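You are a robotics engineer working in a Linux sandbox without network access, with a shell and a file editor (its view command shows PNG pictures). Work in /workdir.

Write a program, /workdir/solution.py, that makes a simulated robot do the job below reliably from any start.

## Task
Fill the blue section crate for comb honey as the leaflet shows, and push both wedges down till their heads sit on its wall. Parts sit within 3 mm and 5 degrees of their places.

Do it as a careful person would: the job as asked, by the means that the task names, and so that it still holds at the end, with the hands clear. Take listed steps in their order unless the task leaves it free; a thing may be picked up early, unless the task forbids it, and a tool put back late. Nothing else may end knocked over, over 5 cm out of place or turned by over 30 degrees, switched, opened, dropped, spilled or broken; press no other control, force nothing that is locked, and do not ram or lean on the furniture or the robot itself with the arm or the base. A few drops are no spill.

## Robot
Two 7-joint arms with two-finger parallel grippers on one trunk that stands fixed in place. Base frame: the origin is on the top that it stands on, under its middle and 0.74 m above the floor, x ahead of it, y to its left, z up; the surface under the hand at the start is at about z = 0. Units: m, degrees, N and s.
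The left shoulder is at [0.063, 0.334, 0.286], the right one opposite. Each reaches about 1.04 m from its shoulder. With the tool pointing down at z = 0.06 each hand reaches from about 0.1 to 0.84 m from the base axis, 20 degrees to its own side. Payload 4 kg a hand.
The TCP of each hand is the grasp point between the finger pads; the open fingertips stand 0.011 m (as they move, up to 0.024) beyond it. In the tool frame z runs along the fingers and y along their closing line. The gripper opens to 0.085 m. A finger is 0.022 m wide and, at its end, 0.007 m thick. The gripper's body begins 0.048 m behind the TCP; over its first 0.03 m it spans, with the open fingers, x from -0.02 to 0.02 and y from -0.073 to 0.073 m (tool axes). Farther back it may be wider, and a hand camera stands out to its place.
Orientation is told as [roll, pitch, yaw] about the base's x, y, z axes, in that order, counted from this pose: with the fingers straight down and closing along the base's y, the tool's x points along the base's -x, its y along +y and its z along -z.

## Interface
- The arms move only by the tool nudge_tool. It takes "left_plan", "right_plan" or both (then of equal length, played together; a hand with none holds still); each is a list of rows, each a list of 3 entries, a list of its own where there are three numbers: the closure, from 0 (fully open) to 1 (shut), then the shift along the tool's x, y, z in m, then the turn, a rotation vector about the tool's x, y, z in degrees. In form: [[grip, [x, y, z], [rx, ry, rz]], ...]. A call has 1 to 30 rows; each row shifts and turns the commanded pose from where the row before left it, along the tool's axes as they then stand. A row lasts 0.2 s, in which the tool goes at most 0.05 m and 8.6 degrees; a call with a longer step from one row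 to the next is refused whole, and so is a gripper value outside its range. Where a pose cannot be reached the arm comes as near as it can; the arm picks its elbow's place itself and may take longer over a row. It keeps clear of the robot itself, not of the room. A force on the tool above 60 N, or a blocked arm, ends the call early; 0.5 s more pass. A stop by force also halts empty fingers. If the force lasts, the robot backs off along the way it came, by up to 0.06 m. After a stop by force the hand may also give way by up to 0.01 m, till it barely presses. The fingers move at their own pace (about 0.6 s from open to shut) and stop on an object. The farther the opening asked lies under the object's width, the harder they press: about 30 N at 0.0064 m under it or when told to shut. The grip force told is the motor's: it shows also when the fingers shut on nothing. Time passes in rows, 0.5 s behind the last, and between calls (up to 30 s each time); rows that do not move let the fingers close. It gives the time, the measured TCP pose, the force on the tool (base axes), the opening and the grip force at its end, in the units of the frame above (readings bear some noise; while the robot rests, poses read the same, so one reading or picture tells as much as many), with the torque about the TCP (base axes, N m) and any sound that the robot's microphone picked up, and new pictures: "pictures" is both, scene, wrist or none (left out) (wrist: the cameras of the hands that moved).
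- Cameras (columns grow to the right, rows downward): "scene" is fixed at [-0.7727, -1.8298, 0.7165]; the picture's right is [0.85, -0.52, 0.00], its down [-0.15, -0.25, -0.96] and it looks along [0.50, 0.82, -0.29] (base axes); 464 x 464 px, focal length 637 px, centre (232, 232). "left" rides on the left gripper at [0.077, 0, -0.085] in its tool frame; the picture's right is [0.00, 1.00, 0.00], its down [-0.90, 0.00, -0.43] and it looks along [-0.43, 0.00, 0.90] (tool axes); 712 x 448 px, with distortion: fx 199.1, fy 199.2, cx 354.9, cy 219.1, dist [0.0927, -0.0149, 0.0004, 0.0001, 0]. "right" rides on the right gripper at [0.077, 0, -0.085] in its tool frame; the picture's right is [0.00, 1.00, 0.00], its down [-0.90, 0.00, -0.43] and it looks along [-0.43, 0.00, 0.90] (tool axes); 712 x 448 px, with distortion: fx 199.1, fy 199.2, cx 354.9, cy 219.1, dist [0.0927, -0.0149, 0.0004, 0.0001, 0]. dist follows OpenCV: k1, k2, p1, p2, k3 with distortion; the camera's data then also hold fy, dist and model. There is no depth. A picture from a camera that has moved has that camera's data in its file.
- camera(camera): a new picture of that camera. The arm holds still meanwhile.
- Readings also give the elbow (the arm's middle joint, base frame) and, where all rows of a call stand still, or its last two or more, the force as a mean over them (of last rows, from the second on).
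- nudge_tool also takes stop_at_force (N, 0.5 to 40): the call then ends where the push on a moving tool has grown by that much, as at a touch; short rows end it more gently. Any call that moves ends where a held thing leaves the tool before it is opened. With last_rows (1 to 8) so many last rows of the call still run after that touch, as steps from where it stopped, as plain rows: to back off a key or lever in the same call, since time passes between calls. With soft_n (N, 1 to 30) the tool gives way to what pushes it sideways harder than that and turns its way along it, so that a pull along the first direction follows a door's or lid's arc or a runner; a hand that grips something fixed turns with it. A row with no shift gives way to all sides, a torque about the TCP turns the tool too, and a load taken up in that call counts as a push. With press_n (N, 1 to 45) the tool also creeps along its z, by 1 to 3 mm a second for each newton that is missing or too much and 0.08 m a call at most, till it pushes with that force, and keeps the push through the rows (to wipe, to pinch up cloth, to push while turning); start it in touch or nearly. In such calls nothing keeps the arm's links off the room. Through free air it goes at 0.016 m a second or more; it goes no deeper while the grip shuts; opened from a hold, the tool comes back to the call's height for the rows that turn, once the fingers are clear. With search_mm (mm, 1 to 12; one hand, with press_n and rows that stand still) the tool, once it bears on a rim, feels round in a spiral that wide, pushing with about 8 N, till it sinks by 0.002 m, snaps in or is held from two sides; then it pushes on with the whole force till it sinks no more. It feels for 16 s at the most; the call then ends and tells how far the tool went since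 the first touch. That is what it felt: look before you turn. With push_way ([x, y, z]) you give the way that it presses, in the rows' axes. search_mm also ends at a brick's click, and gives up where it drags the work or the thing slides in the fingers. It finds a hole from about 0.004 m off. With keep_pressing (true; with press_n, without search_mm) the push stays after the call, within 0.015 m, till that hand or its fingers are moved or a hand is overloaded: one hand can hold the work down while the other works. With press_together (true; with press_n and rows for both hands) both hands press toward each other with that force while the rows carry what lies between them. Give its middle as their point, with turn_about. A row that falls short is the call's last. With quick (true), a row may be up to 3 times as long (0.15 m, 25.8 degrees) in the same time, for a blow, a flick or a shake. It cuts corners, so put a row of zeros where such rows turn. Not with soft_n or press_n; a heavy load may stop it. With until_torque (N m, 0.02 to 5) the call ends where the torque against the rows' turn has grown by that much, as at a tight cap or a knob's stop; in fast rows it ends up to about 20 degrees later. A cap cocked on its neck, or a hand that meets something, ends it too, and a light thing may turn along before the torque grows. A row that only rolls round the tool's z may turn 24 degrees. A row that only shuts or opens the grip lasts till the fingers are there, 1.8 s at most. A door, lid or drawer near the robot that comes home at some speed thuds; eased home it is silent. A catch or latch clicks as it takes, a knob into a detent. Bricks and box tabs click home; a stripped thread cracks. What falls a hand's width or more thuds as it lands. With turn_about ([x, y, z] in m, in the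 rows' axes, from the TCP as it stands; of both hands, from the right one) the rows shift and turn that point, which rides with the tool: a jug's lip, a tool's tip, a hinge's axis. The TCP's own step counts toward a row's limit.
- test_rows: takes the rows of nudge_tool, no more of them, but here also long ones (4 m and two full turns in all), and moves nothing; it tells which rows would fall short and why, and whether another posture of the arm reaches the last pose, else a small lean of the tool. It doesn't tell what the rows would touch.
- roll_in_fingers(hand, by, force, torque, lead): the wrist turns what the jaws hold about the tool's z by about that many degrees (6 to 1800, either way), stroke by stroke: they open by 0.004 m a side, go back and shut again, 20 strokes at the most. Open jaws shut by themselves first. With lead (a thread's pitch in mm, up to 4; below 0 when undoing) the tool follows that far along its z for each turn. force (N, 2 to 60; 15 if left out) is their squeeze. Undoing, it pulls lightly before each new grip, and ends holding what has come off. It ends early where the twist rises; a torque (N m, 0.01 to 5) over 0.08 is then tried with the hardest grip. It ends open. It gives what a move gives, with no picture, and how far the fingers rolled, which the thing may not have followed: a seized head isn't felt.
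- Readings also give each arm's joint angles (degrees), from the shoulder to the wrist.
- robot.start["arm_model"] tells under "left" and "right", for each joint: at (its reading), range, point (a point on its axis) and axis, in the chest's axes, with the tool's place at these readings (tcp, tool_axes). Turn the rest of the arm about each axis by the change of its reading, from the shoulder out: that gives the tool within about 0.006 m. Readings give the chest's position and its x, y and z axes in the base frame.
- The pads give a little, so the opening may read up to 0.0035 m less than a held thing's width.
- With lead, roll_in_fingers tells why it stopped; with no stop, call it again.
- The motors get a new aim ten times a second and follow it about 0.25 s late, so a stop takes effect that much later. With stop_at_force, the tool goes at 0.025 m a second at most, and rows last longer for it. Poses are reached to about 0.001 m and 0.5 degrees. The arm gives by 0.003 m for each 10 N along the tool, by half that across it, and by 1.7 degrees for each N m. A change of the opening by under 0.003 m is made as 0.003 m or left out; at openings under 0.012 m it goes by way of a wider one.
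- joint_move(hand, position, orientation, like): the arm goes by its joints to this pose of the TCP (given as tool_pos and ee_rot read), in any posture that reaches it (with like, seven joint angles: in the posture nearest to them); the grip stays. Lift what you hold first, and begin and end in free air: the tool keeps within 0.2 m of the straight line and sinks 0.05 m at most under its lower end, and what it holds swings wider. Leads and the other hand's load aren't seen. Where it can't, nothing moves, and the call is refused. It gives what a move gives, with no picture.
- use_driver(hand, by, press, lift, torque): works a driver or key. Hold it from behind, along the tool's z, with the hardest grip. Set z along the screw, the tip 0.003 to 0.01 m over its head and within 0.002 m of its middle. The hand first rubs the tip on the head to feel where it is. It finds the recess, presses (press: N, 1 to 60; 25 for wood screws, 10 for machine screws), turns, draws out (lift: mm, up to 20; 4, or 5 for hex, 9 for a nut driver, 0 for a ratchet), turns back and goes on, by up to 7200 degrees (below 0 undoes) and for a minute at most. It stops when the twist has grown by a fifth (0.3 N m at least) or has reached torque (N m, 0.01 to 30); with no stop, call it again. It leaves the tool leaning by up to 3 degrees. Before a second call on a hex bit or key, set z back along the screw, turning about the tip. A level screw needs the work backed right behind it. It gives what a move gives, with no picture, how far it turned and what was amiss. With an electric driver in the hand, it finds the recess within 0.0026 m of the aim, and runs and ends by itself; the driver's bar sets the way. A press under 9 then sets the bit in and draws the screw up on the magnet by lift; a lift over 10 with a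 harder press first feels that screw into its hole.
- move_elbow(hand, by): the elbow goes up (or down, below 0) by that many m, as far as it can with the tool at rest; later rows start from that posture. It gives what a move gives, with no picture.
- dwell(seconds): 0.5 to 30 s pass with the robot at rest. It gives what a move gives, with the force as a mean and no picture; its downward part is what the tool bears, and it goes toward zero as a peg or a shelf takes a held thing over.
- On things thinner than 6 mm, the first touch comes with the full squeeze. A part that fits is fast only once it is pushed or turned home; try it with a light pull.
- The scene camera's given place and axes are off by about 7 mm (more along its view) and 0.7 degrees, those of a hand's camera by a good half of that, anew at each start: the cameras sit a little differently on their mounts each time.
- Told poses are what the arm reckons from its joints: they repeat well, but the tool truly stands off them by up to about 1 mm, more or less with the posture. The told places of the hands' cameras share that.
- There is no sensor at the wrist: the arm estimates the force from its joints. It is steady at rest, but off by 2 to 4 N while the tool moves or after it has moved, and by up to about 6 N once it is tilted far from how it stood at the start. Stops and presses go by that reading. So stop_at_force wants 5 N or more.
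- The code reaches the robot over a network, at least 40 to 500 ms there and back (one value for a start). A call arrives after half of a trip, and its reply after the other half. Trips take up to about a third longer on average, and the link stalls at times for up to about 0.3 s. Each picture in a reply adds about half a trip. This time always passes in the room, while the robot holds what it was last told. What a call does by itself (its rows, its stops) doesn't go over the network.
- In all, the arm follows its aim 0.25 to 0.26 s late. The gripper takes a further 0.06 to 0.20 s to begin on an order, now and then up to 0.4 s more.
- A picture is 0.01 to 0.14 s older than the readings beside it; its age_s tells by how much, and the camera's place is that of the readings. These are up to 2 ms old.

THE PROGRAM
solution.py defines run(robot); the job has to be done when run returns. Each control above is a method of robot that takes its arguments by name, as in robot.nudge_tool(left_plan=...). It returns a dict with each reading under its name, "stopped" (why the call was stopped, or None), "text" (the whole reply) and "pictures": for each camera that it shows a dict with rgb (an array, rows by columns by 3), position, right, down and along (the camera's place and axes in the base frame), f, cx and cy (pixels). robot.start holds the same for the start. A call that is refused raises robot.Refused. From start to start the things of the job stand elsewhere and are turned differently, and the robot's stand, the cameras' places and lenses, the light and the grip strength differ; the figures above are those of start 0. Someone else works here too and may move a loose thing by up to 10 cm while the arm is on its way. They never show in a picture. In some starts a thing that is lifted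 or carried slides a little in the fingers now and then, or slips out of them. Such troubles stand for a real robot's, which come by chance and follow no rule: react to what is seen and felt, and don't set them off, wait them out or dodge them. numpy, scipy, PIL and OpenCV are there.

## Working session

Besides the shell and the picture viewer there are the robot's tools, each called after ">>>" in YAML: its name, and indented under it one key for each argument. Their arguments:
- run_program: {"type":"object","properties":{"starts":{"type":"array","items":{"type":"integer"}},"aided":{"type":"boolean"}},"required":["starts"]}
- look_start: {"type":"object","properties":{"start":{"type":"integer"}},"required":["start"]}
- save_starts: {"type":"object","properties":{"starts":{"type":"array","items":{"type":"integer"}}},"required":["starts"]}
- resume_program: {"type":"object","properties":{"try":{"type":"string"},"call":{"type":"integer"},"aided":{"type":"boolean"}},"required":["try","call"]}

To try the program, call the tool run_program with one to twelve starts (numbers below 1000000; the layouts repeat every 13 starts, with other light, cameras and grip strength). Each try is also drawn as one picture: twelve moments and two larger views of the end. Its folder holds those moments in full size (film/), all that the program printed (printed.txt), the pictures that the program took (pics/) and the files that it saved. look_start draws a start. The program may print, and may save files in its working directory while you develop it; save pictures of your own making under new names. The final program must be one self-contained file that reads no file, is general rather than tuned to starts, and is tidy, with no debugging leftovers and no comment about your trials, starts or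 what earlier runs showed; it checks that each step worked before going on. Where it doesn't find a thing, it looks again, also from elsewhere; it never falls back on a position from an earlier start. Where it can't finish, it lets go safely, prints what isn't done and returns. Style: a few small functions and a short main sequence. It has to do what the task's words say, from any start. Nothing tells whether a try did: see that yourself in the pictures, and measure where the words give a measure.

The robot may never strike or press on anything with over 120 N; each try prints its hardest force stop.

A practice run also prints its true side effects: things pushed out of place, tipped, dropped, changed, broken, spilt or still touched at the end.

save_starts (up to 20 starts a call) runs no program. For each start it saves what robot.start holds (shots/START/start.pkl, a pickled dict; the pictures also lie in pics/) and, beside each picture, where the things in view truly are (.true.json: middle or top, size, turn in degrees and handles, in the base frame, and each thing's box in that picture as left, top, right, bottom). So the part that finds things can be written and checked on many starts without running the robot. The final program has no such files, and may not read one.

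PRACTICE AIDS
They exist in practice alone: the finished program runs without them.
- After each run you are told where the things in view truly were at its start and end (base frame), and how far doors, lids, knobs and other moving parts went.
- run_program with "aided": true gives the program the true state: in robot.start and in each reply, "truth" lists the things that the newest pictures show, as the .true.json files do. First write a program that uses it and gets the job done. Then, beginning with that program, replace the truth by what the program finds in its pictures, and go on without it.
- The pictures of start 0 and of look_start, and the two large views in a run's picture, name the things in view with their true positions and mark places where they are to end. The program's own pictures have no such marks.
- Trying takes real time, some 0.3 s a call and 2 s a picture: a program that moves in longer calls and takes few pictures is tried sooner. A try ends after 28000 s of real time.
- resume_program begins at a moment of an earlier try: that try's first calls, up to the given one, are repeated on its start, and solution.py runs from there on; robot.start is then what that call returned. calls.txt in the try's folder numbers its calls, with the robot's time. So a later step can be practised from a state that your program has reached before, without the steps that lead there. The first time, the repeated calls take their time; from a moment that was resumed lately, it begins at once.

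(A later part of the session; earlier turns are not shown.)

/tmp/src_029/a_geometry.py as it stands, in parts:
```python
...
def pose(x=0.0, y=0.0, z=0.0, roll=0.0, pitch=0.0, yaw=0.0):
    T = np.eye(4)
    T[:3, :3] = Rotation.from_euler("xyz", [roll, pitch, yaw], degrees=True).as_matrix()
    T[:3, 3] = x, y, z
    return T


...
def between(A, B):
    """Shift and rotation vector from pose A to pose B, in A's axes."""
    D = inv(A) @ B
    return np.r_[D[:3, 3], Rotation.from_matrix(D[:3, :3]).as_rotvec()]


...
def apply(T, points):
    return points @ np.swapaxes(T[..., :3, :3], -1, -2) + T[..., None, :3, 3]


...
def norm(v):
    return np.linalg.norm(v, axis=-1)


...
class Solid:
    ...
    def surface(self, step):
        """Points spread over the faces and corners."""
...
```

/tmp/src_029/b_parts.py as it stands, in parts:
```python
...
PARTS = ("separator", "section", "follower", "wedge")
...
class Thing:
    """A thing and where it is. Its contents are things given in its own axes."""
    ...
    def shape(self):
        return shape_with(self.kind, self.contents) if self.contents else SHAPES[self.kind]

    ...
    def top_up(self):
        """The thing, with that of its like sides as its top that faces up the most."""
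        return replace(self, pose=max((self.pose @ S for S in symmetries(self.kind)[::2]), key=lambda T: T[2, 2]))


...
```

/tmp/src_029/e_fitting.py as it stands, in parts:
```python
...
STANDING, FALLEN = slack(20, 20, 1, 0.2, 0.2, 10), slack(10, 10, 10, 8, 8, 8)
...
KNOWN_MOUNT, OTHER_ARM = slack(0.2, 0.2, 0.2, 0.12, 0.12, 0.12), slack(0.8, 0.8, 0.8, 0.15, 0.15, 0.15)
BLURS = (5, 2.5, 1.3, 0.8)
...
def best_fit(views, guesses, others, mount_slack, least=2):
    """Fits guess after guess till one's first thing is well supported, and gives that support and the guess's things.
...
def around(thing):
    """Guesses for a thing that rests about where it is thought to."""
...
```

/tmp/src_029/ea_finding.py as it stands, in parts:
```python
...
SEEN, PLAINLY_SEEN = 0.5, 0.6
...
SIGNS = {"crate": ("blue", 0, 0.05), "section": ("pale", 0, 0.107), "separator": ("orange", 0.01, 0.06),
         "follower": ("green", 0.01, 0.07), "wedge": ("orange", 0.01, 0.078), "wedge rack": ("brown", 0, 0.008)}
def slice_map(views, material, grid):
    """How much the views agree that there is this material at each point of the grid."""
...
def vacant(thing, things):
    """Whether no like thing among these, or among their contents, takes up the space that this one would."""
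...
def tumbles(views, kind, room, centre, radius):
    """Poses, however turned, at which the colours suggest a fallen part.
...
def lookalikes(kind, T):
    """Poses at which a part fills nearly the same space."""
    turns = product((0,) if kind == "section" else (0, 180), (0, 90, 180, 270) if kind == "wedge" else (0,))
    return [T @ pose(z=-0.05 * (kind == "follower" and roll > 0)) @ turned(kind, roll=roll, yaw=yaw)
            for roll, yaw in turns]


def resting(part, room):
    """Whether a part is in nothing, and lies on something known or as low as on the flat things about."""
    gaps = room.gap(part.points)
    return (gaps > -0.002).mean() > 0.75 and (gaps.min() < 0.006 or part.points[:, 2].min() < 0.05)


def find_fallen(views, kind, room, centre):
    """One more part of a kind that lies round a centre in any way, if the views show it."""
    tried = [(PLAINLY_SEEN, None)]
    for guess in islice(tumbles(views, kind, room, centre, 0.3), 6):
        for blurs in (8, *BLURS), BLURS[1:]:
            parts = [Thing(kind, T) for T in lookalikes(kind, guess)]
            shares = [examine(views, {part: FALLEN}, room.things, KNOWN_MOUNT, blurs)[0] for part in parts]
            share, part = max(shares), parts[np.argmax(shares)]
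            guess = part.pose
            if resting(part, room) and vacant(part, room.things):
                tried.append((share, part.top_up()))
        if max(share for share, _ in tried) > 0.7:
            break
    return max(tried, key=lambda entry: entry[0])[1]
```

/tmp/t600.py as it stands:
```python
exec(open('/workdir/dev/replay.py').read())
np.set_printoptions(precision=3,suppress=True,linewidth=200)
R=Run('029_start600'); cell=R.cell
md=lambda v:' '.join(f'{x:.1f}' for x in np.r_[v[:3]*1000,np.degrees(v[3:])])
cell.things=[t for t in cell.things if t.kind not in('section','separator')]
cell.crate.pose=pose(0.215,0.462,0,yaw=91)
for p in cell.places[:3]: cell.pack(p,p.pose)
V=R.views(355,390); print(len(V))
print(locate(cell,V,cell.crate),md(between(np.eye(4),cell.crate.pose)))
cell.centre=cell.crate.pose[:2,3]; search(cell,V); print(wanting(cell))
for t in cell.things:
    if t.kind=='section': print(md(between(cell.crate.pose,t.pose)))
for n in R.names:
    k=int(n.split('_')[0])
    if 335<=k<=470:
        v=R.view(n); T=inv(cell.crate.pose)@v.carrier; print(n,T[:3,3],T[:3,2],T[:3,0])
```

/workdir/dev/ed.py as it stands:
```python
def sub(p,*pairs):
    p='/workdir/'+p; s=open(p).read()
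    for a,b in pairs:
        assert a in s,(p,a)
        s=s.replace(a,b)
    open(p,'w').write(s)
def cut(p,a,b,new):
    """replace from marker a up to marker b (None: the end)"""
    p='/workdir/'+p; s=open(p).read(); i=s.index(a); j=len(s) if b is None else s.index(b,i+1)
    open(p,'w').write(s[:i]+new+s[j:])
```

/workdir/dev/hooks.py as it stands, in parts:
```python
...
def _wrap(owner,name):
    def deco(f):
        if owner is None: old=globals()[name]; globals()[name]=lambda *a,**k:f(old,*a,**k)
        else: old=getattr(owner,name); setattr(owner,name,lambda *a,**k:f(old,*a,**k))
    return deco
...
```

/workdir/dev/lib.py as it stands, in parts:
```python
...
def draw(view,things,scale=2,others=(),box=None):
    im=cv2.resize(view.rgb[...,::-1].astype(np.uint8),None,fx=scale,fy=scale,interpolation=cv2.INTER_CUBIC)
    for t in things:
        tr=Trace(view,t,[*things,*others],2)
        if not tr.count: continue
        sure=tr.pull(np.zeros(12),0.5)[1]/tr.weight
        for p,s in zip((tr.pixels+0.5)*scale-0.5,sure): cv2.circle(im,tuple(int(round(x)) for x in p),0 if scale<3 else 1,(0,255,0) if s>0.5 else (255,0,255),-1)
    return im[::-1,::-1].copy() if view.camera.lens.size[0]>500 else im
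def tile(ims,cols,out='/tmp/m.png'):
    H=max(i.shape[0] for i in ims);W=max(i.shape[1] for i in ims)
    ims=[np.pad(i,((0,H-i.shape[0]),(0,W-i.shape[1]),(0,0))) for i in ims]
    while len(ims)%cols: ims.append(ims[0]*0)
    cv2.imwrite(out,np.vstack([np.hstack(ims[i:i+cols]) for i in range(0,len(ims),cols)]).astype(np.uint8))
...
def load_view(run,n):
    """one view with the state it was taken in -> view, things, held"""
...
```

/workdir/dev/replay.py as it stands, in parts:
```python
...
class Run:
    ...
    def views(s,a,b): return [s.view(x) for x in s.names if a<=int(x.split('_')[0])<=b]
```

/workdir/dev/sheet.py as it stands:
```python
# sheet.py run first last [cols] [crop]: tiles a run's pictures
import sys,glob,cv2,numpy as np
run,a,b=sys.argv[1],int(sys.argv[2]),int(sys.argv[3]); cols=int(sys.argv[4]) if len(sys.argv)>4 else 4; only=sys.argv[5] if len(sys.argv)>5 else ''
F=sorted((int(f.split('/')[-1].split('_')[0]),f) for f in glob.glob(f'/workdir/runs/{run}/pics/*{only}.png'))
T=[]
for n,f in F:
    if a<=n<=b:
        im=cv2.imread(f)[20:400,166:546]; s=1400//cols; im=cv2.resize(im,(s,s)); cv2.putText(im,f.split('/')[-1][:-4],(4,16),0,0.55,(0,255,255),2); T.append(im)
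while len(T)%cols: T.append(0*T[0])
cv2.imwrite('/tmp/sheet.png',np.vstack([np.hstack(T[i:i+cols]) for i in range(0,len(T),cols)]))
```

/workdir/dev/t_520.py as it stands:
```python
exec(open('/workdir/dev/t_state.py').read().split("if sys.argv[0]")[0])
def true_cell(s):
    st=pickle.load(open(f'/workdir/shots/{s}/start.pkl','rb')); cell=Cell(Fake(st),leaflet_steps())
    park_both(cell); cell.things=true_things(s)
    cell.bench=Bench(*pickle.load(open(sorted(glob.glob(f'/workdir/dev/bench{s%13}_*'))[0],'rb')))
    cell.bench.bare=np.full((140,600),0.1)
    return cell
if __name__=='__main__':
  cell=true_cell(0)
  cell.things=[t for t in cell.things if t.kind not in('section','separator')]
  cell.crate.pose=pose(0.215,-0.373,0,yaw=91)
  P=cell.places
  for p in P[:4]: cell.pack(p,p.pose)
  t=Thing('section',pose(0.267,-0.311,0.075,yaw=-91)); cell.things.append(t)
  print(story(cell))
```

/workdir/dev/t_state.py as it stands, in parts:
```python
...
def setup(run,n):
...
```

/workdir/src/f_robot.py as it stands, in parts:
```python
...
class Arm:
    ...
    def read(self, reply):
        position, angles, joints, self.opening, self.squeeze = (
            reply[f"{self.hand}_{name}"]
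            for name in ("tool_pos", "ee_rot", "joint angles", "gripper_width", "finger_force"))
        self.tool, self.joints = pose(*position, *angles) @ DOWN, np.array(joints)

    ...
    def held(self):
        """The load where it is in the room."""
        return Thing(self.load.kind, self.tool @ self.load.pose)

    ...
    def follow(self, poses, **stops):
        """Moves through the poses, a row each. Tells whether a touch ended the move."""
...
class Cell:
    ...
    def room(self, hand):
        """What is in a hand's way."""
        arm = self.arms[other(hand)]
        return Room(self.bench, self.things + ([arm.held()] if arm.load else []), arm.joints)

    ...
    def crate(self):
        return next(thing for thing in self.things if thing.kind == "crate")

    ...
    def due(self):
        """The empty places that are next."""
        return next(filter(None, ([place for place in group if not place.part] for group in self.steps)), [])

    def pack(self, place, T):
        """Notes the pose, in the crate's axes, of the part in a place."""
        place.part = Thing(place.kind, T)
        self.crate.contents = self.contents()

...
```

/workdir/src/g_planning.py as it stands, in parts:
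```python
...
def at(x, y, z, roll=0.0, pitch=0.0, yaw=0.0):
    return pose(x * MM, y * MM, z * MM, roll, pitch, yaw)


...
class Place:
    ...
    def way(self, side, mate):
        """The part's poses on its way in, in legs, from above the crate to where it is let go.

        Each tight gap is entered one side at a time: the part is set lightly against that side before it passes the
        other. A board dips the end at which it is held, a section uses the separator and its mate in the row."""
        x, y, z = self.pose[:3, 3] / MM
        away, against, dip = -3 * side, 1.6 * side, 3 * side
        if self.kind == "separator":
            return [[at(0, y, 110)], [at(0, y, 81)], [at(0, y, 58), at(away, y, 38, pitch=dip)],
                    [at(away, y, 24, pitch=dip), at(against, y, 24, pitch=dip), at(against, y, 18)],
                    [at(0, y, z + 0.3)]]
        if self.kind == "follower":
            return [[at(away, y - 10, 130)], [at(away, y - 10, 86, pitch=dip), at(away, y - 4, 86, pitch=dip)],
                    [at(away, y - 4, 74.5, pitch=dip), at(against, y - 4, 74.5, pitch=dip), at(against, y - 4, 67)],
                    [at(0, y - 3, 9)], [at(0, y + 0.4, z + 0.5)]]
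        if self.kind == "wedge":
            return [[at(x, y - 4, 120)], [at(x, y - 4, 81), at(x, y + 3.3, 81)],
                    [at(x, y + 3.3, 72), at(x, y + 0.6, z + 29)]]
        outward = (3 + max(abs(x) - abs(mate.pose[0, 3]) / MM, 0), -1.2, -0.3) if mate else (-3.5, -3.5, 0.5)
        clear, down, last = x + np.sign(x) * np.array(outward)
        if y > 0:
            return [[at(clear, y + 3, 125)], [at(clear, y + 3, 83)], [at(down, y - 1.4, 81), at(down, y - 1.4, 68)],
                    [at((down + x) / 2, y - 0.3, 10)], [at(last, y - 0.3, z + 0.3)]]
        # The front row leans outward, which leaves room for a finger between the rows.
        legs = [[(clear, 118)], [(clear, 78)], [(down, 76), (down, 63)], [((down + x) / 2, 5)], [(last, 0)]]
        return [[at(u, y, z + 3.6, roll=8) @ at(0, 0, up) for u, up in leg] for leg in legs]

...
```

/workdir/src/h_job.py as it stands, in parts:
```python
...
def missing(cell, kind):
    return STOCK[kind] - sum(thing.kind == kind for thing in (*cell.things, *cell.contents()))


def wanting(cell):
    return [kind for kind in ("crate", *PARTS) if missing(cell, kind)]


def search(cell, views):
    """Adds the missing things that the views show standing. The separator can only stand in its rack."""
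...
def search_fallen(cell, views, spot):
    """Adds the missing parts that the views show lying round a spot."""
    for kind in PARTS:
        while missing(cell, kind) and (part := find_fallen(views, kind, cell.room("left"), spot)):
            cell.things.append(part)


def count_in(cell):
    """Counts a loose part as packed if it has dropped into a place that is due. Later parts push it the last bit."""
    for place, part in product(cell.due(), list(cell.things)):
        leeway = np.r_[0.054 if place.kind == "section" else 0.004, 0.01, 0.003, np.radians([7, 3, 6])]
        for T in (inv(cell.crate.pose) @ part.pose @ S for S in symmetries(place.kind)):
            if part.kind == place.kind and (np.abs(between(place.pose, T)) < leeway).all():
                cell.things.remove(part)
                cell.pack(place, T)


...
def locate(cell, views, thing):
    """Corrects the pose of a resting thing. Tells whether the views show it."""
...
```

View /tmp/sheet.png

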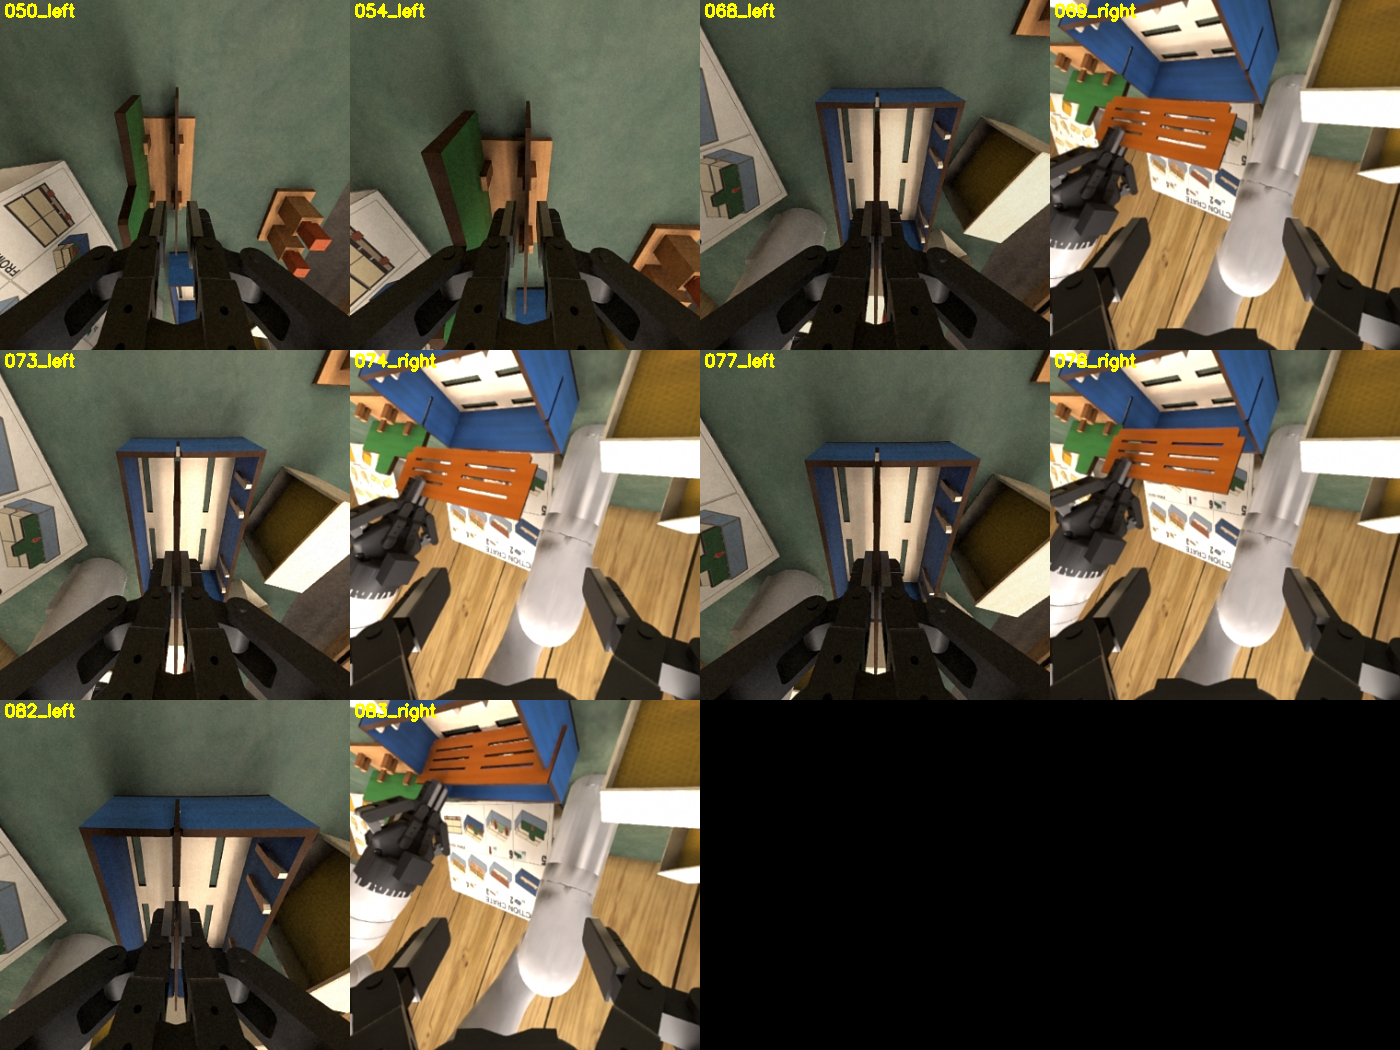

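```bash
cd /workdir; cat > dev/calls.py <<'E'
import sys
for run in sys.argv[1:]:
    L=[l.split() for l in open(f'/workdir/runs/{run}/calls.txt') if l[0].isdigit()]
    import glob; P=sorted(int(f.split('/')[-1].split('_')[0]) for f in glob.glob(f'/workdir/runs/{run}/pics/*.png'))[3:]
    s=''; k=0
    for l in L:
        c={'nudge_tool':'n','joint_move':'J','dwell':'.','camera':'C'}.get(l[3],'?')
        if int(l[0])%70==0: s+=f'\n{l[0]:>5} {float(l[1]):6.0f} p{P[min(k,len(P)-1)]} '
        s+=c; k+=c=='C'
    print(run,s)
E
python dev/calls.py 029_start603 029_start608
```

```text
029_start603 nnJ.CJ.CJ.CJ.CJ.CJ.CJ.CJJJJ.CJ.CJJnJ.Cn.CnnnnJJJnJJ.CCn.CCn.CCn.CCn.C
   70    129 p85 Cn.CCnnn.CCJJnJ.Cn.CnnnnJnJJ.CCn.CCn.CCn.CCn.CCn.CCnnn.CCJJnJ.Cn.Cnnnn
  140    241 p172 JJnJJ.CCn.CCn.CCn.CCn.CCn.CCnnn.CCJJnJ.Cn.CnnnnJJnJJ.CCn.CCn.CCn.CCn.C
  210    348 p241 Cn.CCnnn.CCJJnJ.Cn.CnnnnJJJnJJ.CCn.CCn.CCn.CCn.CCn.CCn.CCnnn.CCnnJ.CJJ
  280    451 p317 .CJn.CJ.CJ.CJ.CJ.CJJJ.CJ.CJJnJJ.Cn.CnnnnJJJnJ.CCn.CCn.CCn.CCnnnnJJnJ.C
  350    586 p393 n.CnnnnJJnJJ.CCn.CCn.CCn.CCn.CCn.CCnnn.CCJJnJ.Cn.CnnnnJJnJJ.CCn.CCn.CC
  420    691 p466 n.CCn.CCn.CCnnn.CCJJnJ.Cn.CnnnnJJJJnJJ.CCn.CCn.CCn.CCnnn.CCJJnJ.Cn.Cnn
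  490    833 p541 nnn.CJ.CJn.CJ.CJ.CJ.CJ.CJJJ.CJ.CJJnJ.Cn.CnnnnJJnJJ.CCn.CCn.CCn.CCnnn.C
  560    945 p609 CJJnJ.CnnnnnJ.CnnnnJn.CJ.CJJJ.CJ.CJJ
029_start608 nnJ.CJJ.CJ.CJ.CJ.CJ.CJJ.CJ.CJJJJJ.CJJJnJ.Cn.CnnnnJJnJJJJ.CCn.CCn.CCn.
   70    175 p91 CCn.CCn.CCn.CCnnn.CCJJJJnJ.Cn.CnnnnJJJnJJJ.CCn.CCn.CCn.CCn.CCn.CCnnn.C
  140    325 p171 CJJJnJ.Cn.CnnnnJJnJJJ.CCn.CCn.CCn.CCn.CCn.CCnnn.CCJJJnJJ.Cn.CnnnnJJJnJ
  210    491 p253 JJJ.CCn.CCn.CCn.CCn.CCn.CCnnn.CCJJJJnJ.Cn.CnnnnJJnJJJJ.CCn.CCn.CCn.CCn
  280    630 p324 .CCn.CCn.CCnnn.CCJJJJnJ.Cn.CnnnnJJJnJJJJ.CCn.CCn.CCn.CCn.CCn.CCnnn.CCJ
  350    761 p403 JJJnJ.Cn.CnnnnJnJJJJ.CCn.CCn.CCn.CCnnn.CCJJJJnJ.Cn.CnnnnJnJJJJ.CCn.CCn
  420    907 p471 .CCn.CCn.CCnJJJJJnJJJJ.CCn.CCnnnnnnJ.CJJJJ.CJn.CJ.CJ.CJ.CJ.CJ.CJJJJJ.C
  490   1081 p548 JJJJ.CJ.CJ.CJ.CJnJ.Cn.CnnnnJJJJnJJJ.CCn.CCn.CCn.CCnnn.CCJJJnJ.CnnnnnJ.
  560   1251 p616 CnnnnJn.CJ.CJ.CJ.CJ
```

```bash
cd /workdir; python dev/sheet.py 029_start603 294 312 5; cp /tmp/sheet.png /tmp/s1.png; python dev/sheet.py 029_start608 462 486 5; python -c "
import cv2,numpy as np
cv2.imwrite('/tmp/sheet.png',np.vstack([cv2.imread('/tmp/s1.png'),cv2.imread('/tmp/sheet.png')])[:1400])"
```

```text
(no output)
```

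View /tmp/sheet.png

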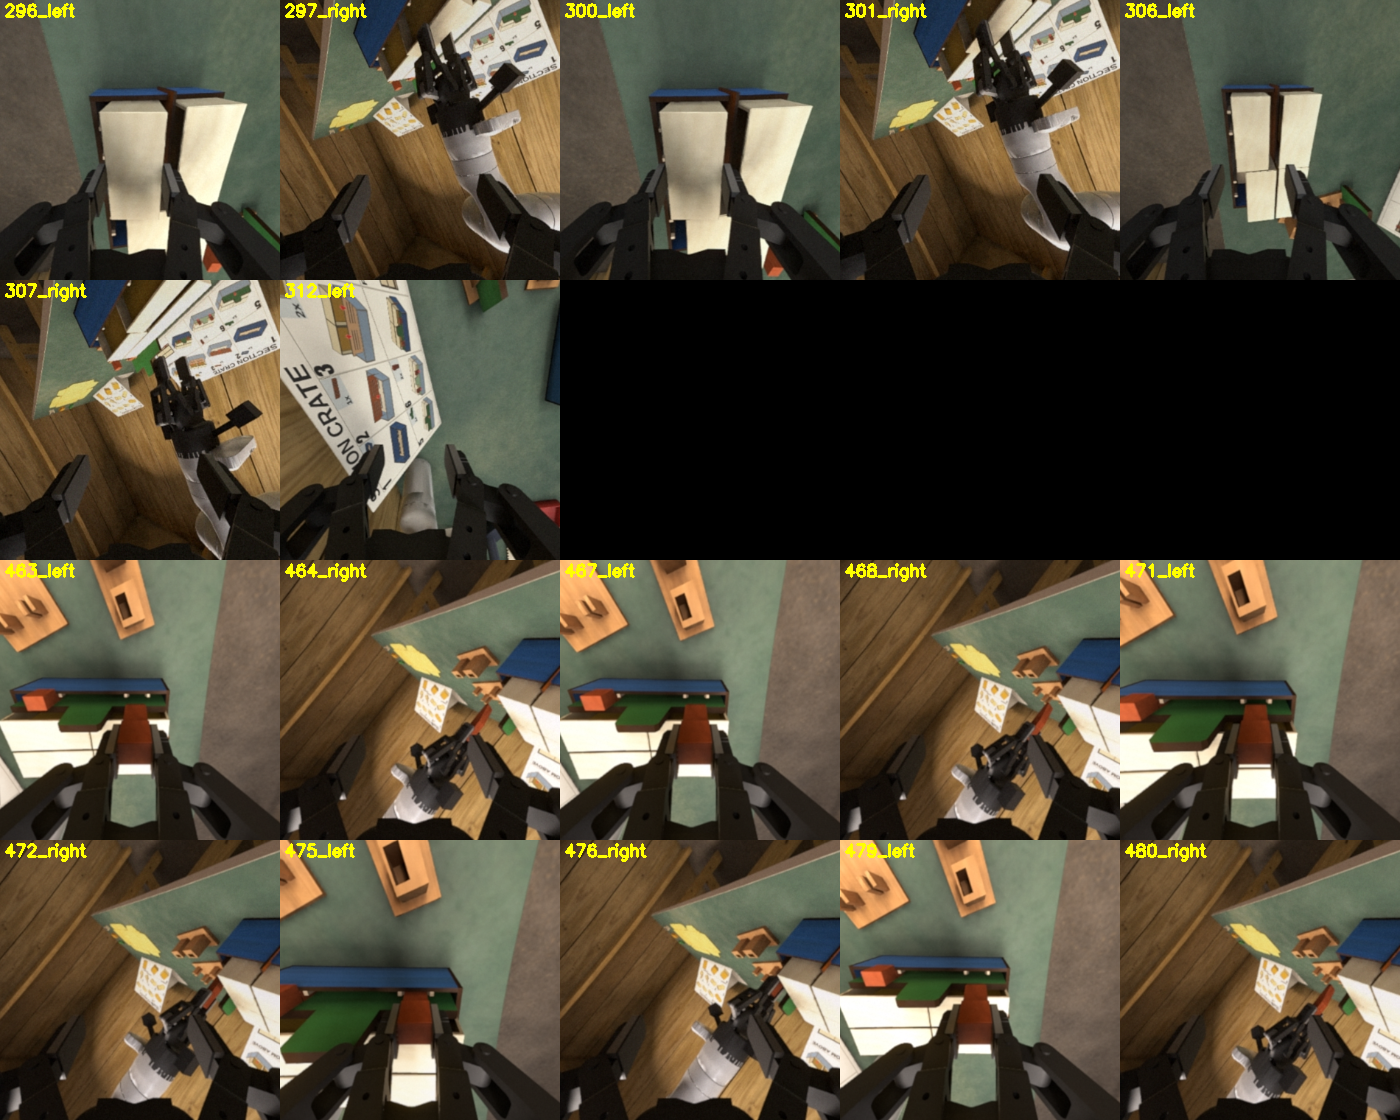

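```bash
cd /workdir; python - <<'E'
exec(open('dev/ed.py').read())
sub('src/g_planning.py',("[[at(away, y - 10, 130)], [at(away, y - 10, 86, pitch=dip), at(away, y - 4, 86, pitch=dip)],","[[at(away, y - 22, 130)], [at(away, y - 22, 86, pitch=dip), at(away, y - 4, 86, pitch=dip)],"))
E
cat > dev/slips2.py <<'E'

# ---- dev: lets parts slip while they are put in, to practise the recovery
_DROP={}
@_wrap(None,'misfit')
def _(old,cell,eyes,goal,*a):
    r=old(cell,eyes,goal,*a); arm=eyes[0]
    if not _DROP:
        st=cell.robot.start; rnd=np.random.default_rng(int(abs(st['left_tool_pos'][0]+st['right_tool_pos'][1])*1e5+st['pictures']['left']['rgb'].sum()%1000)+SEED)
        _DROP.update(at={k:int(rnd.choice([0,1,1,2,2,3])) for k in AT(rnd)}); log('DROPS',_DROP['at'])
    k=sum(bool(p.part) for p in cell.places)
    if k in _DROP['at']:
        _DROP['at'][k]-=1
        if _DROP['at'][k]<0:
            del _DROP['at'][k]
            load,c=arm.load,arm.closure; log('DROP',k,load.kind,_md(between(cell.crate.pose,arm.held().pose))); arm.load=None
            arm.closure=max(0,1-(arm.opening+0.006+0.008*(arm.opening<0.012))/0.085)
            arm.follow([arm.aim]); arm.follow([arm.aim]*3); arm.load=load; arm.closure=c; arm.follow([arm.aim]); arm.follow([arm.aim])
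            log('did not fall'); r=old(cell,eyes,goal,*a)
    return r
@_wrap(None,'count_in')
def _(old,cell):
    before=[p for p in cell.places if p.part]
    for t in cell.things:
        if t.kind in PARTS and norm((t.middle-cell.crate.middle)[:2])<0.15: log('  near crate',t.kind,_md(between(cell.crate.pose,t.pose)))
    old(cell)
    for p in cell.places:
        if p.part and p not in before: log('COUNTED IN',p.name,_md(between(p.pose,p.part.pose)))
SEED=1
AT=lambda rnd:{int(rnd.choice([0,5])),int(rnd.integers(1,3)),int(rnd.choice([3,3,4])),int(rnd.integers(6,8))}
E
python dev/build.py; cat >> /tmp/t600.py <<'E'
E
sed -i '/^for n in R.names/,$d' /tmp/t600.py; cat >> /tmp/t600.py <<'E'
search_fallen(cell,V,np.array([0.25,0.4])); print([md(between(cell.crate.pose,t.pose)) for t in cell.things if t.kind=='section'])
count_in(cell); print([p.part and md(between(p.pose,p.part.pose)) for p in cell.places])
E
OMP_NUM_THREADS=1 python /tmp/t600.py; cat dev/t_plan.py; OMP_NUM_THREADS=1 timeout 500 python dev/t_plan.py | cut -c1-220
```

```text
1866 lines
8
True 213.1 461.0 0.3 0.0 0.1 89.4
['section']
-188.8 -138.3 0.5 -0.1 0.2 44.0
['-188.8 -138.3 0.5 -0.1 0.2 44.0']
['0.0 0.0 0.0 0.0 0.0 0.0', '0.0 0.0 0.0 0.0 0.0 0.0', '0.0 0.0 0.0 0.0 0.0 0.0', None, None, None, None, None]
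exec(open('/workdir/dev/lib.py').read()); exec(open('/workdir/dev/fake.py').read())
import time
from multiprocessing import Pool
cv2.setNumThreads(1)
def setup(s):
    st=pickle.load(open(f'/workdir/shots/{s}/start.pkl','rb')); cell=Cell(Fake(st),leaflet_steps())
    park_both(cell); cell.things=true_things(s)
    cell.bench=Bench(*pickle.load(open(sorted(glob.glob(f'/workdir/dev/bench{s%13}_*'))[0],'rb')))
    return cell
def one(s):
    t0=time.time(); out=[]
    try:
        cell=setup(s)
        for _ in range(8):
            p=plan_next(cell); arm=cell.arms[p.hand]
            tool=p.grasp.pose; tilt=np.degrees(np.arccos(-tool[2,2]))
            out.append(f"{p.hand[0]}{p.effort:.0f}/{tilt:.0f}")
            cell.park(cell.arms[other(p.hand)]); arm.grip(p.grasp.width+GAPE); cell.travel(arm,p.over_part)
            cell.things.remove(p.part); arm.empty=0; arm.load=Thing(p.part.kind,inv(p.grasp.pose)); cs=route(cell.room(arm.hand),arm.hand,arm.joints,p.over_place,arm.points(),arm.load)
            L=links(arm.hand,joint_line(cs,3))[2]@arm.load.pose; z,t=L[:,2,3].max()*100,np.degrees(np.arccos(L[:,2,2].clip(-1,1).min()))
            if z>15.5 or t>9: out[-1]+=f"(z{z:.0f},t{t:.0f})"
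            arm.swing(p.over_place)
            tl=[cell.crate.pose@leg[-1] for leg in p.place.tools(p.flip@p.grasp.pose)]; w=post_watcher(cell,arm,tl)
            d=(w[0].tool@w[0].camera.mount)[:3,3]-tl[1][:3,3] if w else None
            out[-1]+=f"[{norm(d)*100:.0f},{abs(unit(d)@tl[1][:3,1]):.1f}]" if w else '[-]'; arm.load=None
            cell.pack(p.place,p.place.pose)
        for w in cell.steps[-1]:
            h,q,T=plan_press(cell,cell.crate.pose@w.pose@pose(z=.082)); out.append(f"P{h[0]}{np.degrees(np.arccos(-T[2,2].round(6))):.0f}")
    except Trouble as e: out.append(str(e))
    return f"{s%13} "+' '.join(out)+f' {time.time()-t0:.0f}s'
if __name__=='__main__':
  with Pool(2) as p:
    for l in p.imap(one,[int(a) for a in sys.argv[1:]] or [0,1,2,3,4,5,6,20,8,9,10,11,12]): print(l,flush=True)multiprocessing.pool.RemoteTraceback: 
"""
Traceback (most recent call last):
  File "/workdir/dev/t_plan.py", line 28, in one
    h,q,T=plan_press(cell,cell.crate.pose@w.pose@pose(z=.082)); out.append(f"P{h[0]}{np.degrees(np.arccos(-T[2,2].round(6))):.0f}")
          ~~~~~~~~~~^^^^^^^^^^^^^^^^^^^^^^^^^^^^^^^^^^^^^^^^^^
  File "/workdir/src/g_planning.py", line 285, in plan_press
    crate, others = cell.without(place)
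                    ~~~~~~~~~~~~^^^^^^^
  File "/workdir/src/f_robot.py", line 253, in without
    crate = replace(self.crate, contents=tuple(part for part in self.contents() if part is not place.part))
                                         ~~~~~^^^^^^^^^^^^^^^^^^^^^^^^^^^^^^^^^^^^^^^^^^^^^^^^^^^^^^^^^^^^
  File "/workdir/src/f_robot.py", line 253, in <genexpr>
    crate = replace(self.crate, contents=tuple(part for part in self.contents() if part is not place.part))
                                                                                               ^^^^^^^^^^
AttributeError: 'numpy.ndarray' object has no attribute 'part'
"""

The above exception was the direct cause of the following exception:

Traceback (most recent call last):
  File "/workdir/dev/t_plan.py", line 33, in <module>
    for l in p.imap(one,[int(a) for a in sys.argv[1:]] or [0,1,2,3,4,5,6,20,8,9,10,11,12]): print(l,flush=True)
             ~~~~~~^^^^^^^^^^^^^^^^^^^^^^^^^^^^^^^^^^^^^^^^^^^^^^^^^^^^^^^^^^^^^^^^^^^^^^^
AttributeError: 'numpy.ndarray' object has no attribute 'part'
```

```bash
cd /workdir; sed -i 's/plan_press(cell,cell.crate.pose@w.pose@pose(z=.082))/plan_press(cell,w)/' dev/t_plan.py
cat > /tmp/t600.py <<'E'
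exec(open('/workdir/dev/replay.py').read())
np.set_printoptions(precision=3,suppress=True,linewidth=200)
R=Run('029_start600'); cell=R.cell
md=lambda v:' '.join(f'{x:.1f}' for x in np.r_[v[:3]*1000,np.degrees(v[3:])])
cell.things=[t for t in cell.things if t.kind not in('section','separator')]
cell.crate.pose=pose(0.215,0.462,0,yaw=91)
for p in cell.places[:3]: cell.pack(p,p.pose)
V=R.views(350,390); print(len(V))
print(locate(cell,V,cell.crate),md(between(np.eye(4),cell.crate.pose)))
cell.centre=cell.crate.pose[:2,3]
_ex=examine
def examine(views,slacks,*a,**k):
    t=next(iter(slacks)); b=t.pose; r=_ex(views,slacks,*a,**k)
    if t.kind=='section': print('  ',md(between(cell.crate.pose,b)),'->',md(between(cell.crate.pose,t.pose)),f'{r[0]:.2f}',vacant(t,cell.things))
    return r
search(cell,V); print(wanting(cell))
search_fallen(cell,V,np.array([0.25,0.4])); print(wanting(cell))
for p in cell.due():
    s,t=best_fit(V,around(Thing('section',cell.crate.pose@p.pose)),cell.things,OTHER_ARM)
    if p is cell.due()[0]: t0=t
tile([draw(v,[t0],1.6,cell.things)[60:560,220:920] for v in V[2:6]],2)
E
OMP_NUM_THREADS=1 python /tmp/t600.py
```

```text
9
True 213.1 461.1 0.5 0.0 0.1 89.4
   -192.6 -139.9 -0.4 -0.1 -0.0 45.6 -> -189.6 -138.8 -0.9 -0.1 0.1 44.0 0.79 True
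   -192.6 -139.9 -0.4 -0.1 -0.0 45.6 -> -189.4 -138.7 -0.9 -0.1 0.1 44.0 0.79 True
   49.6 38.5 -0.5 -0.1 -0.0 0.6 -> 49.6 37.7 0.4 -0.1 -0.0 -0.5 0.67 False
   49.6 38.5 -0.5 -0.1 -0.0 0.6 -> 50.7 41.2 -0.8 -0.2 -0.0 0.4 0.63 False
   -57.7 -26.6 -0.5 -0.1 -0.0 0.6 -> -53.1 -24.2 3.5 -0.1 0.0 -0.0 0.80 True
   -57.7 -26.6 -0.5 -0.1 -0.0 0.6 -> -52.5 -24.1 2.6 -0.1 -0.0 0.0 0.79 True
[]
[]
   -54.6 -15.1 5.0 -0.1 0.1 -0.0 -> -53.1 -12.0 5.0 -0.2 0.1 0.1 0.55 False
   -54.6 -15.1 5.0 -0.1 0.1 -0.0 -> -52.2 -23.2 4.8 -0.1 0.0 0.2 0.79 False
   54.4 -15.1 5.0 -0.1 0.1 -0.0 -> 55.3 -12.9 4.5 -0.2 0.0 0.6 0.51 True
   54.4 -15.1 5.0 -0.1 0.1 -0.0 -> 55.0 -14.9 5.0 -0.1 0.1 6.8 0.42 True
   54.4 -7.1 5.0 -0.1 0.1 -0.0 -> 55.6 -12.3 4.7 -0.1 0.0 0.8 0.51 True
   54.4 -23.1 5.0 -0.1 0.1 -0.0 -> 52.7 -23.6 2.5 -0.1 0.1 -0.5 0.47 True
   62.4 -15.1 5.0 -0.1 0.1 -0.0 -> 55.8 -12.0 4.7 -0.1 0.0 0.6 0.51 True
   46.4 -15.1 5.0 -0.1 0.1 -0.0 -> 53.2 -16.2 4.7 -0.0 0.0 8.2 0.42 True
   54.4 -15.1 5.0 -0.1 0.1 -0.0 -> 58.1 -34.6 5.2 -11.6 -1.8 4.8 0.48 True
```

View /tmp/m.png

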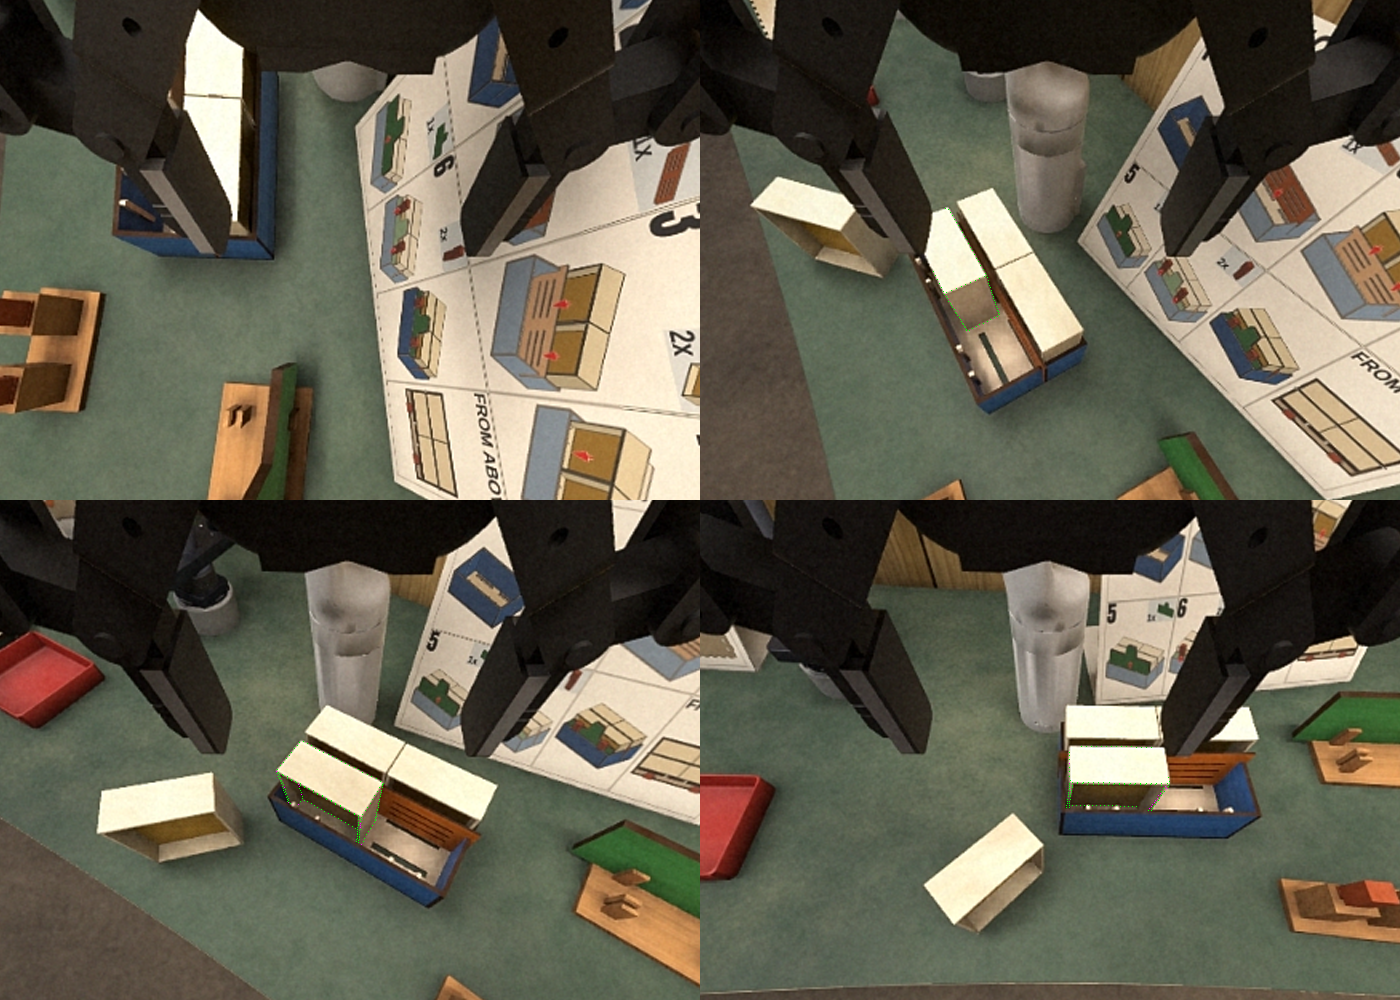

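```bash
cd /workdir; cat > /tmp/t_abs.py <<'E'
exec(open('/workdir/dev/t_state.py').read().split("if sys.argv[0]")[0])
from multiprocessing import Pool
import re
md=lambda v:' '.join(f'{x:.0f}' for x in np.r_[v[:3]*1000,np.degrees(v[3:])])
def jobs():
    for f in sorted(glob.glob('/workdir/runs/02[0-8]_*/log.txt')):
        run=f.split('/')[-2]; t=open(f).read()
        if not glob.glob(f'/workdir/runs/{run}/v010.pkl'): continue
        for m in re.finditer(r'FALLEN (\w+) v(\d+) \[',t): yield run,m.group(1),int(m.group(2))
def one(a):
    run,kind,n=a
    try:
        cell=setup(run,n); V=[load_view(run,k)[0] for k in range(n-11,n+1)]; locate(cell,V,cell.crate); out=[]
        for p in cell.due():
            if p.kind!=kind: return None
            s,t=best_fit(V,around(Thing(p.kind,cell.crate.pose@p.pose)),cell.things,OTHER_ARM)
            pts=apply(t.pose,t.shape.surface(0.008)); pts=pts[pts[:,2]>pts[:,2].max()-0.03]
            out.append(f"{s:.2f} col {slice_map(V,SIGNS[kind][0],pts[None]).mean():.2f} {vacant(t,cell.things)} [{md(between(cell.crate.pose@p.pose,t.pose))}]")
        return f"{run} {kind} {n} "+' | '.join(out)
    except Exception as e: return None
if __name__=='__main__':
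    J=list(jobs()); by={}
    for j in J: by.setdefault(j[1],[]).append(j)
    J=[j for k in by for j in by[k][::max(1,len(by[k])//12)][:12]]
    with Pool(2) as p:
        for l in p.imap(one,J):
            if l: print(l,flush=True)
E
OMP_NUM_THREADS=1 timeout 570 python /tmp/t_abs.py
```

```text
020_start101 section 74 0.42 col 0.12 True [-0 2 -1 -0 -0 -0] | 0.37 col 0.07 True [0 2 0 -0 -0 -0]
021_start207 section 76 0.42 col 0.22 True [-0 3 -1 0 0 -0] | 0.49 col 0.12 True [-2 2 -1 -0 0 -0]
023_start19 section 81 0.55 col 0.20 True [0 0 -2 -0 0 0]
028_start26 section 107 0.31 col 0.48 True [-1 2 -0 -0 0 -0]
028_start28 section 103 0.42 col 0.08 True [-2 3 1 0 0 0] | 0.40 col 0.15 True [0 2 -0 -0 0 -0]
028_start30 section 112 0.42 col 0.09 True [-1 -0 1 -0 0 -0] | 0.43 col 0.09 True [2 1 1 -0 0 0]
028_start30 section 143 0.53 col 0.15 True [1 1 -0 -0 -0 0]
028_start34 section 83 0.66 col 0.20 True [6 -5 -28 -3 -3 1]
028_start37 section 137 0.40 col 0.33 True [-1 1 1 0 0 -0] | 0.45 col 0.26 True [1 3 -1 -0 -0 1]
020_start12 follower 129 0.52 col 0.00 True [-2 -8 -23 -4 2 1]
023_start13 follower 110 0.48 col 0.00 True [6 16 -2 13 -5 -0]
023_start14 follower 120 0.31 col 0.00 True [0 -1 -0 -1 -0 1]
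023_start14 follower 133 0.32 col 0.00 True [-0 -0 0 -1 -0 1]
023_start14 follower 155 0.31 col 0.00 True [0 -0 -0 -0 -0 1]
023_start14 follower 168 0.29 col 0.00 True [-0 -0 -1 -0 -0 2]
023_start16 follower 133 0.52 col 0.00 True [-4 -14 -4 0 0 0]
023_start17 follower 114 0.48 col 0.00 True [3 -15 -4 -0 0 1]
023_start18 follower 106 0.33 col 0.00 True [-2 -1 2 -0 0 0]
023_start21 follower 106 0.32 col 0.00 True [-1 -10 -1 0 0 5]
023_start24 follower 202 0.33 col 0.00 True [2 -0 -4 -0 -0 -1]
021_start207 wedge 153 0.57 col 0.00 True [-2 6 -18 -4 0 -0] | 0.52 col 0.00 True [8 2 0 0 0 1]
023_start13 wedge 153 0.51 col 0.00 True [-1 3 -0 0 0 -8]
023_start14 wedge 208 0.49 col 0.02 True [-0 -8 -1 -5 6 3]
023_start17 wedge 157 0.47 col 0.00 True [1 3 0 -0 -0 -0] | 0.41 col 0.00 True [-1 3 -1 -0 -0 -0]
023_start18 wedge 151 0.28 col 0.00 True [1 1 -2 0 0 -0] | 0.48 col 0.01 True [2 10 0 0 0 -0]
022_start306 separator 30 0.27 col 0.50 True [1 -1 1 -0 -0 -0]
023_start14 separator 30 0.29 col 0.00 True [-2 -0 -2 0 -0 0]
023_start16 separator 26 0.33 col 0.00 True [-3 -1 1 0 -0 -0]
023_start19 separator 26 0.33 col 0.04 True [2 0 0 -0 -0 -0]
023_start24 separator 26 0.29 col 0.00 True [-0 -1 2 -0 -0 -0]
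028_start26 separator 26 0.33 col 0.02 True [-1 -2 2 -0 0 0]
028_start28 separator 26 0.31 col 0.05 True [-0 -1 3 -0 0 -0]
028_start30 separator 26 0.30 col 0.09 True [2 -0 1 -0 0 0]
028_start32 separator 26 0.32 col 0.00 True [2 -0 -2 -0 0 -0]
028_start34 separator 26 0.36 col 0.03 True [0 1 -1 0 -0 -0]
028_start35 separator 26 0.37 col 0.00 True [1 1 -1 0 0 0]
028_start35 separator 41 0.36 col 0.00 True [2 1 -1 -0 0 0]
```

```bash
cd /workdir; python - <<'E'
exec(open('dev/ed.py').read())
cut('src/ea_finding.py','def find_fallen(',None,'''def find_fallen(views, kind, room, centre, places):
    """One more part of a kind that has dropped into one of the places or lies round a centre, if the views show it."""
    def note(share, part):
        if resting(part, room) and vacant(part, room.things):
            tried.append((share, part.top_up()))

    tried = [(PLAINLY_SEEN, None)]
    for T in places:
        note(*best_fit(views, around(Thing(kind, T)), room.things, OTHER_ARM))
    for guess in islice(tumbles(views, kind, room, centre, 0.3), 6):
        for blurs in (8, *BLURS), BLURS[1:]:
            parts = [Thing(kind, T) for T in lookalikes(kind, guess)]
            shares = [examine(views, {part: FALLEN}, room.things, KNOWN_MOUNT, blurs)[0] for part in parts]
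            guess = parts[np.argmax(shares)].pose
            note(max(shares), Thing(kind, guess))
        if max(share for share, _ in tried) > 0.7:
            break
    return max(tried, key=lambda entry: entry[0])[1]
''')
sub('src/h_job.py',('''        while missing(cell, kind) and (part := find_fallen(views, kind, cell.room("left"), spot)):
''','''        places = [cell.crate.pose @ place.pose for place in cell.due() if place.kind == kind]
        while missing(cell, kind) and (part := find_fallen(views, kind, cell.room("left"), spot, places)):
'''),("0.004, 0.01, 0.003, np.radians","0.004, 0.01, 0.004, np.radians"))
E
python dev/build.py hooks slips2; python dev/lint.py; sed -i '/^_ex=examine/,$d; s/R.views(350,390)/R.views(355,390)/' /tmp/t600.py; cat >> /tmp/t600.py <<'E'
search(cell,V); print(wanting(cell))
search_fallen(cell,V,np.array([0.25,0.4])); print([md(between(cell.crate.pose,t.pose)) for t in cell.things if t.kind=='section'])
count_in(cell); print([p.part and md(between(p.pose,p.part.pose)) for p in cell.places])
E
python dev/build.py; OMP_NUM_THREADS=1 python /tmp/t600.py; OMP_NUM_THREADS=1 timeout 500 python dev/t_plan.py | cut -c1-220
```

```text
1981 lines
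unused top ['run', '_sys', '_']
unused methods []
unused attrs set()
turned undefined {'angles'}
find_bench shadows {'_'}
find shadows {'_'}
tumbles shadows {'_'}
tumbles long 30
find_fallen shadows {'_'}
route long 50
insert shadows {'_'}
log undefined {'a'}
_wrap undefined {'k', 'a'}
_ unused {'camera', '__getattr__', 's'}
_ undefined {'arm', 'k', 'R'}
_ unused {'joint_move', 'Refused', '__getattr__', 's'}
_ undefined {'k', 'R'}
_ undefined {'k', 'a'}
_ unused {'cell'}
_ undefined {'k', 'a'}
_ undefined {'k', 'a'}
_ undefined {'a'}
_ undefined {'a'}
_ undefined {'a'}
_ undefined {'a'}
__init__ long 28
lookouts shadows {'_'}
side_posts shadows {'_'}
way unused {'side', 'mate'}
strain shadows {'_'}
__getattr__ unused {'s'}
camera unused {'s'}
__getattr__ unused {'s'}
joint_move unused {'s'}
1871 lines
8
True 213.1 461.0 0.3 0.0 0.1 89.4
['section']
['-188.8 -138.3 0.5 -0.1 0.2 44.0', '-52.2 -23.2 4.8 -0.1 0.0 0.2']
['0.0 0.0 0.0 0.0 0.0 0.0', '0.0 0.0 0.0 0.0 0.0 0.0', '0.0 0.0 0.0 0.0 0.0 0.0', '2.3 -8.2 -0.2 -0.1 0.0 0.2', None, None, None, None]
0 r9/20[32,0.5] r13/20[28,0.7] l9/20[36,0.4] r5/0[37,0.6] l4/10[28,0.5] r6/10[31,0.7] r10/20[31,0.5] r4/10[28,1.0] Pr0 Pr0 59s
1 l5/0(z17,t4)[29,0.6] l15/40(z17,t5)[-] l12/30(z16,t6)[37,0.7] l11/20[30,0.9] r3/0[30,0.7] l2/0[27,0.8] l11/0(z17,t3)[29,0.8] l3/0[29,0.8] Pr0 Pl0 123s
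2 l6/10[28,0.4] l8/30[28,0.8] l3/10[30,0.7] r5/30[25,0.5] l3/0[31,0.7] l3/0[29,0.8] l2/10[27,1.0] l0/0[30,0.9] Pl0 Pl0 42s
3 l5/0[35,0.5] r15/40[26,0.8] r8/30[31,1.0] l7/30[26,0.8] r6/0[29,0.7] l3/10[31,0.7] r3/10[29,0.9] l0/0[31,0.9] Pr15 Pl0 45s
4 l7/0[36,0.4] r10/30[31,1.0] r8/30[25,0.9] r5/0[27,0.6] l4/10[26,0.8] l4/20[25,0.4] r3/10[28,1.0] l0/0[30,0.9] Pr0 Pl0 49s
5 l3/0[32,0.6] l1/0[29,0.8] l1/0[29,0.8] l3/0[28,0.8] l2/0[28,0.8] l1/0[24,0.8] l0/0(z16,t0)[27,1.0] l0/0[28,0.9] Pl0 Pl0 15s
6 l3/0[37,0.5] r6/0[28,0.8] r2/0[29,0.8] r6/10[32,0.8] l4/0[30,0.6] r1/0[32,0.8] l5/0[33,1.0] l5/0(z17,t0)[34,0.9] Pl0 Pl0 32s
7 l3/0[27,0.8] l1/0[33,0.8] l1/0[33,0.8] r8/30[26,0.9] l3/0[28,0.8] l3/0[26,0.8] l3/10[27,0.9] l2/0[28,1.0] Pl0 Pl0 36s
8 l3/0[28,0.5] l12/20[29,0.8] l5/20[30,0.8] r7/30[27,0.8] l3/0[32,0.8] l2/0[29,0.8] l2/20[27,1.0] l0/0[27,1.0] Pl0 Pl0 32s
9 l3/0[38,0.7] r6/30[28,0.9] r2/10[30,0.9] r19/30[30,0.9] l7/40[29,1.0] l3/0[26,1.0] l4/20[27,0.8] l1/0[26,0.8] Pl0 Pl0 40s
10 l4/10[27,0.8] l7/30[39,1.0] l5/20[28,0.9] l12/20[34,1.0] l3/0[29,1.0] l2/0[26,0.8] l2/0[32,0.8] l1/0[36,0.7] Pl0 Pl0 38s
11 l8/20[27,0.6] r7/20[30,0.4] r2/10[31,0.8] r5/0[32,0.8] r2/0[34,0.7] l5/0[29,0.9] l2/10[27,1.0] l1/0[30,0.9] Pr0 Pl0 46s
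12 r3/0(z17,t1)[35,1.0] r5/30[32,1.0] r4/20[28,1.0] r11/30[34,0.9] r7/20[30,0.9] r3/10[26,1.0] r6/30[27,0.7] r1/0[27,0.5] Pr0 Pr15 57s
```

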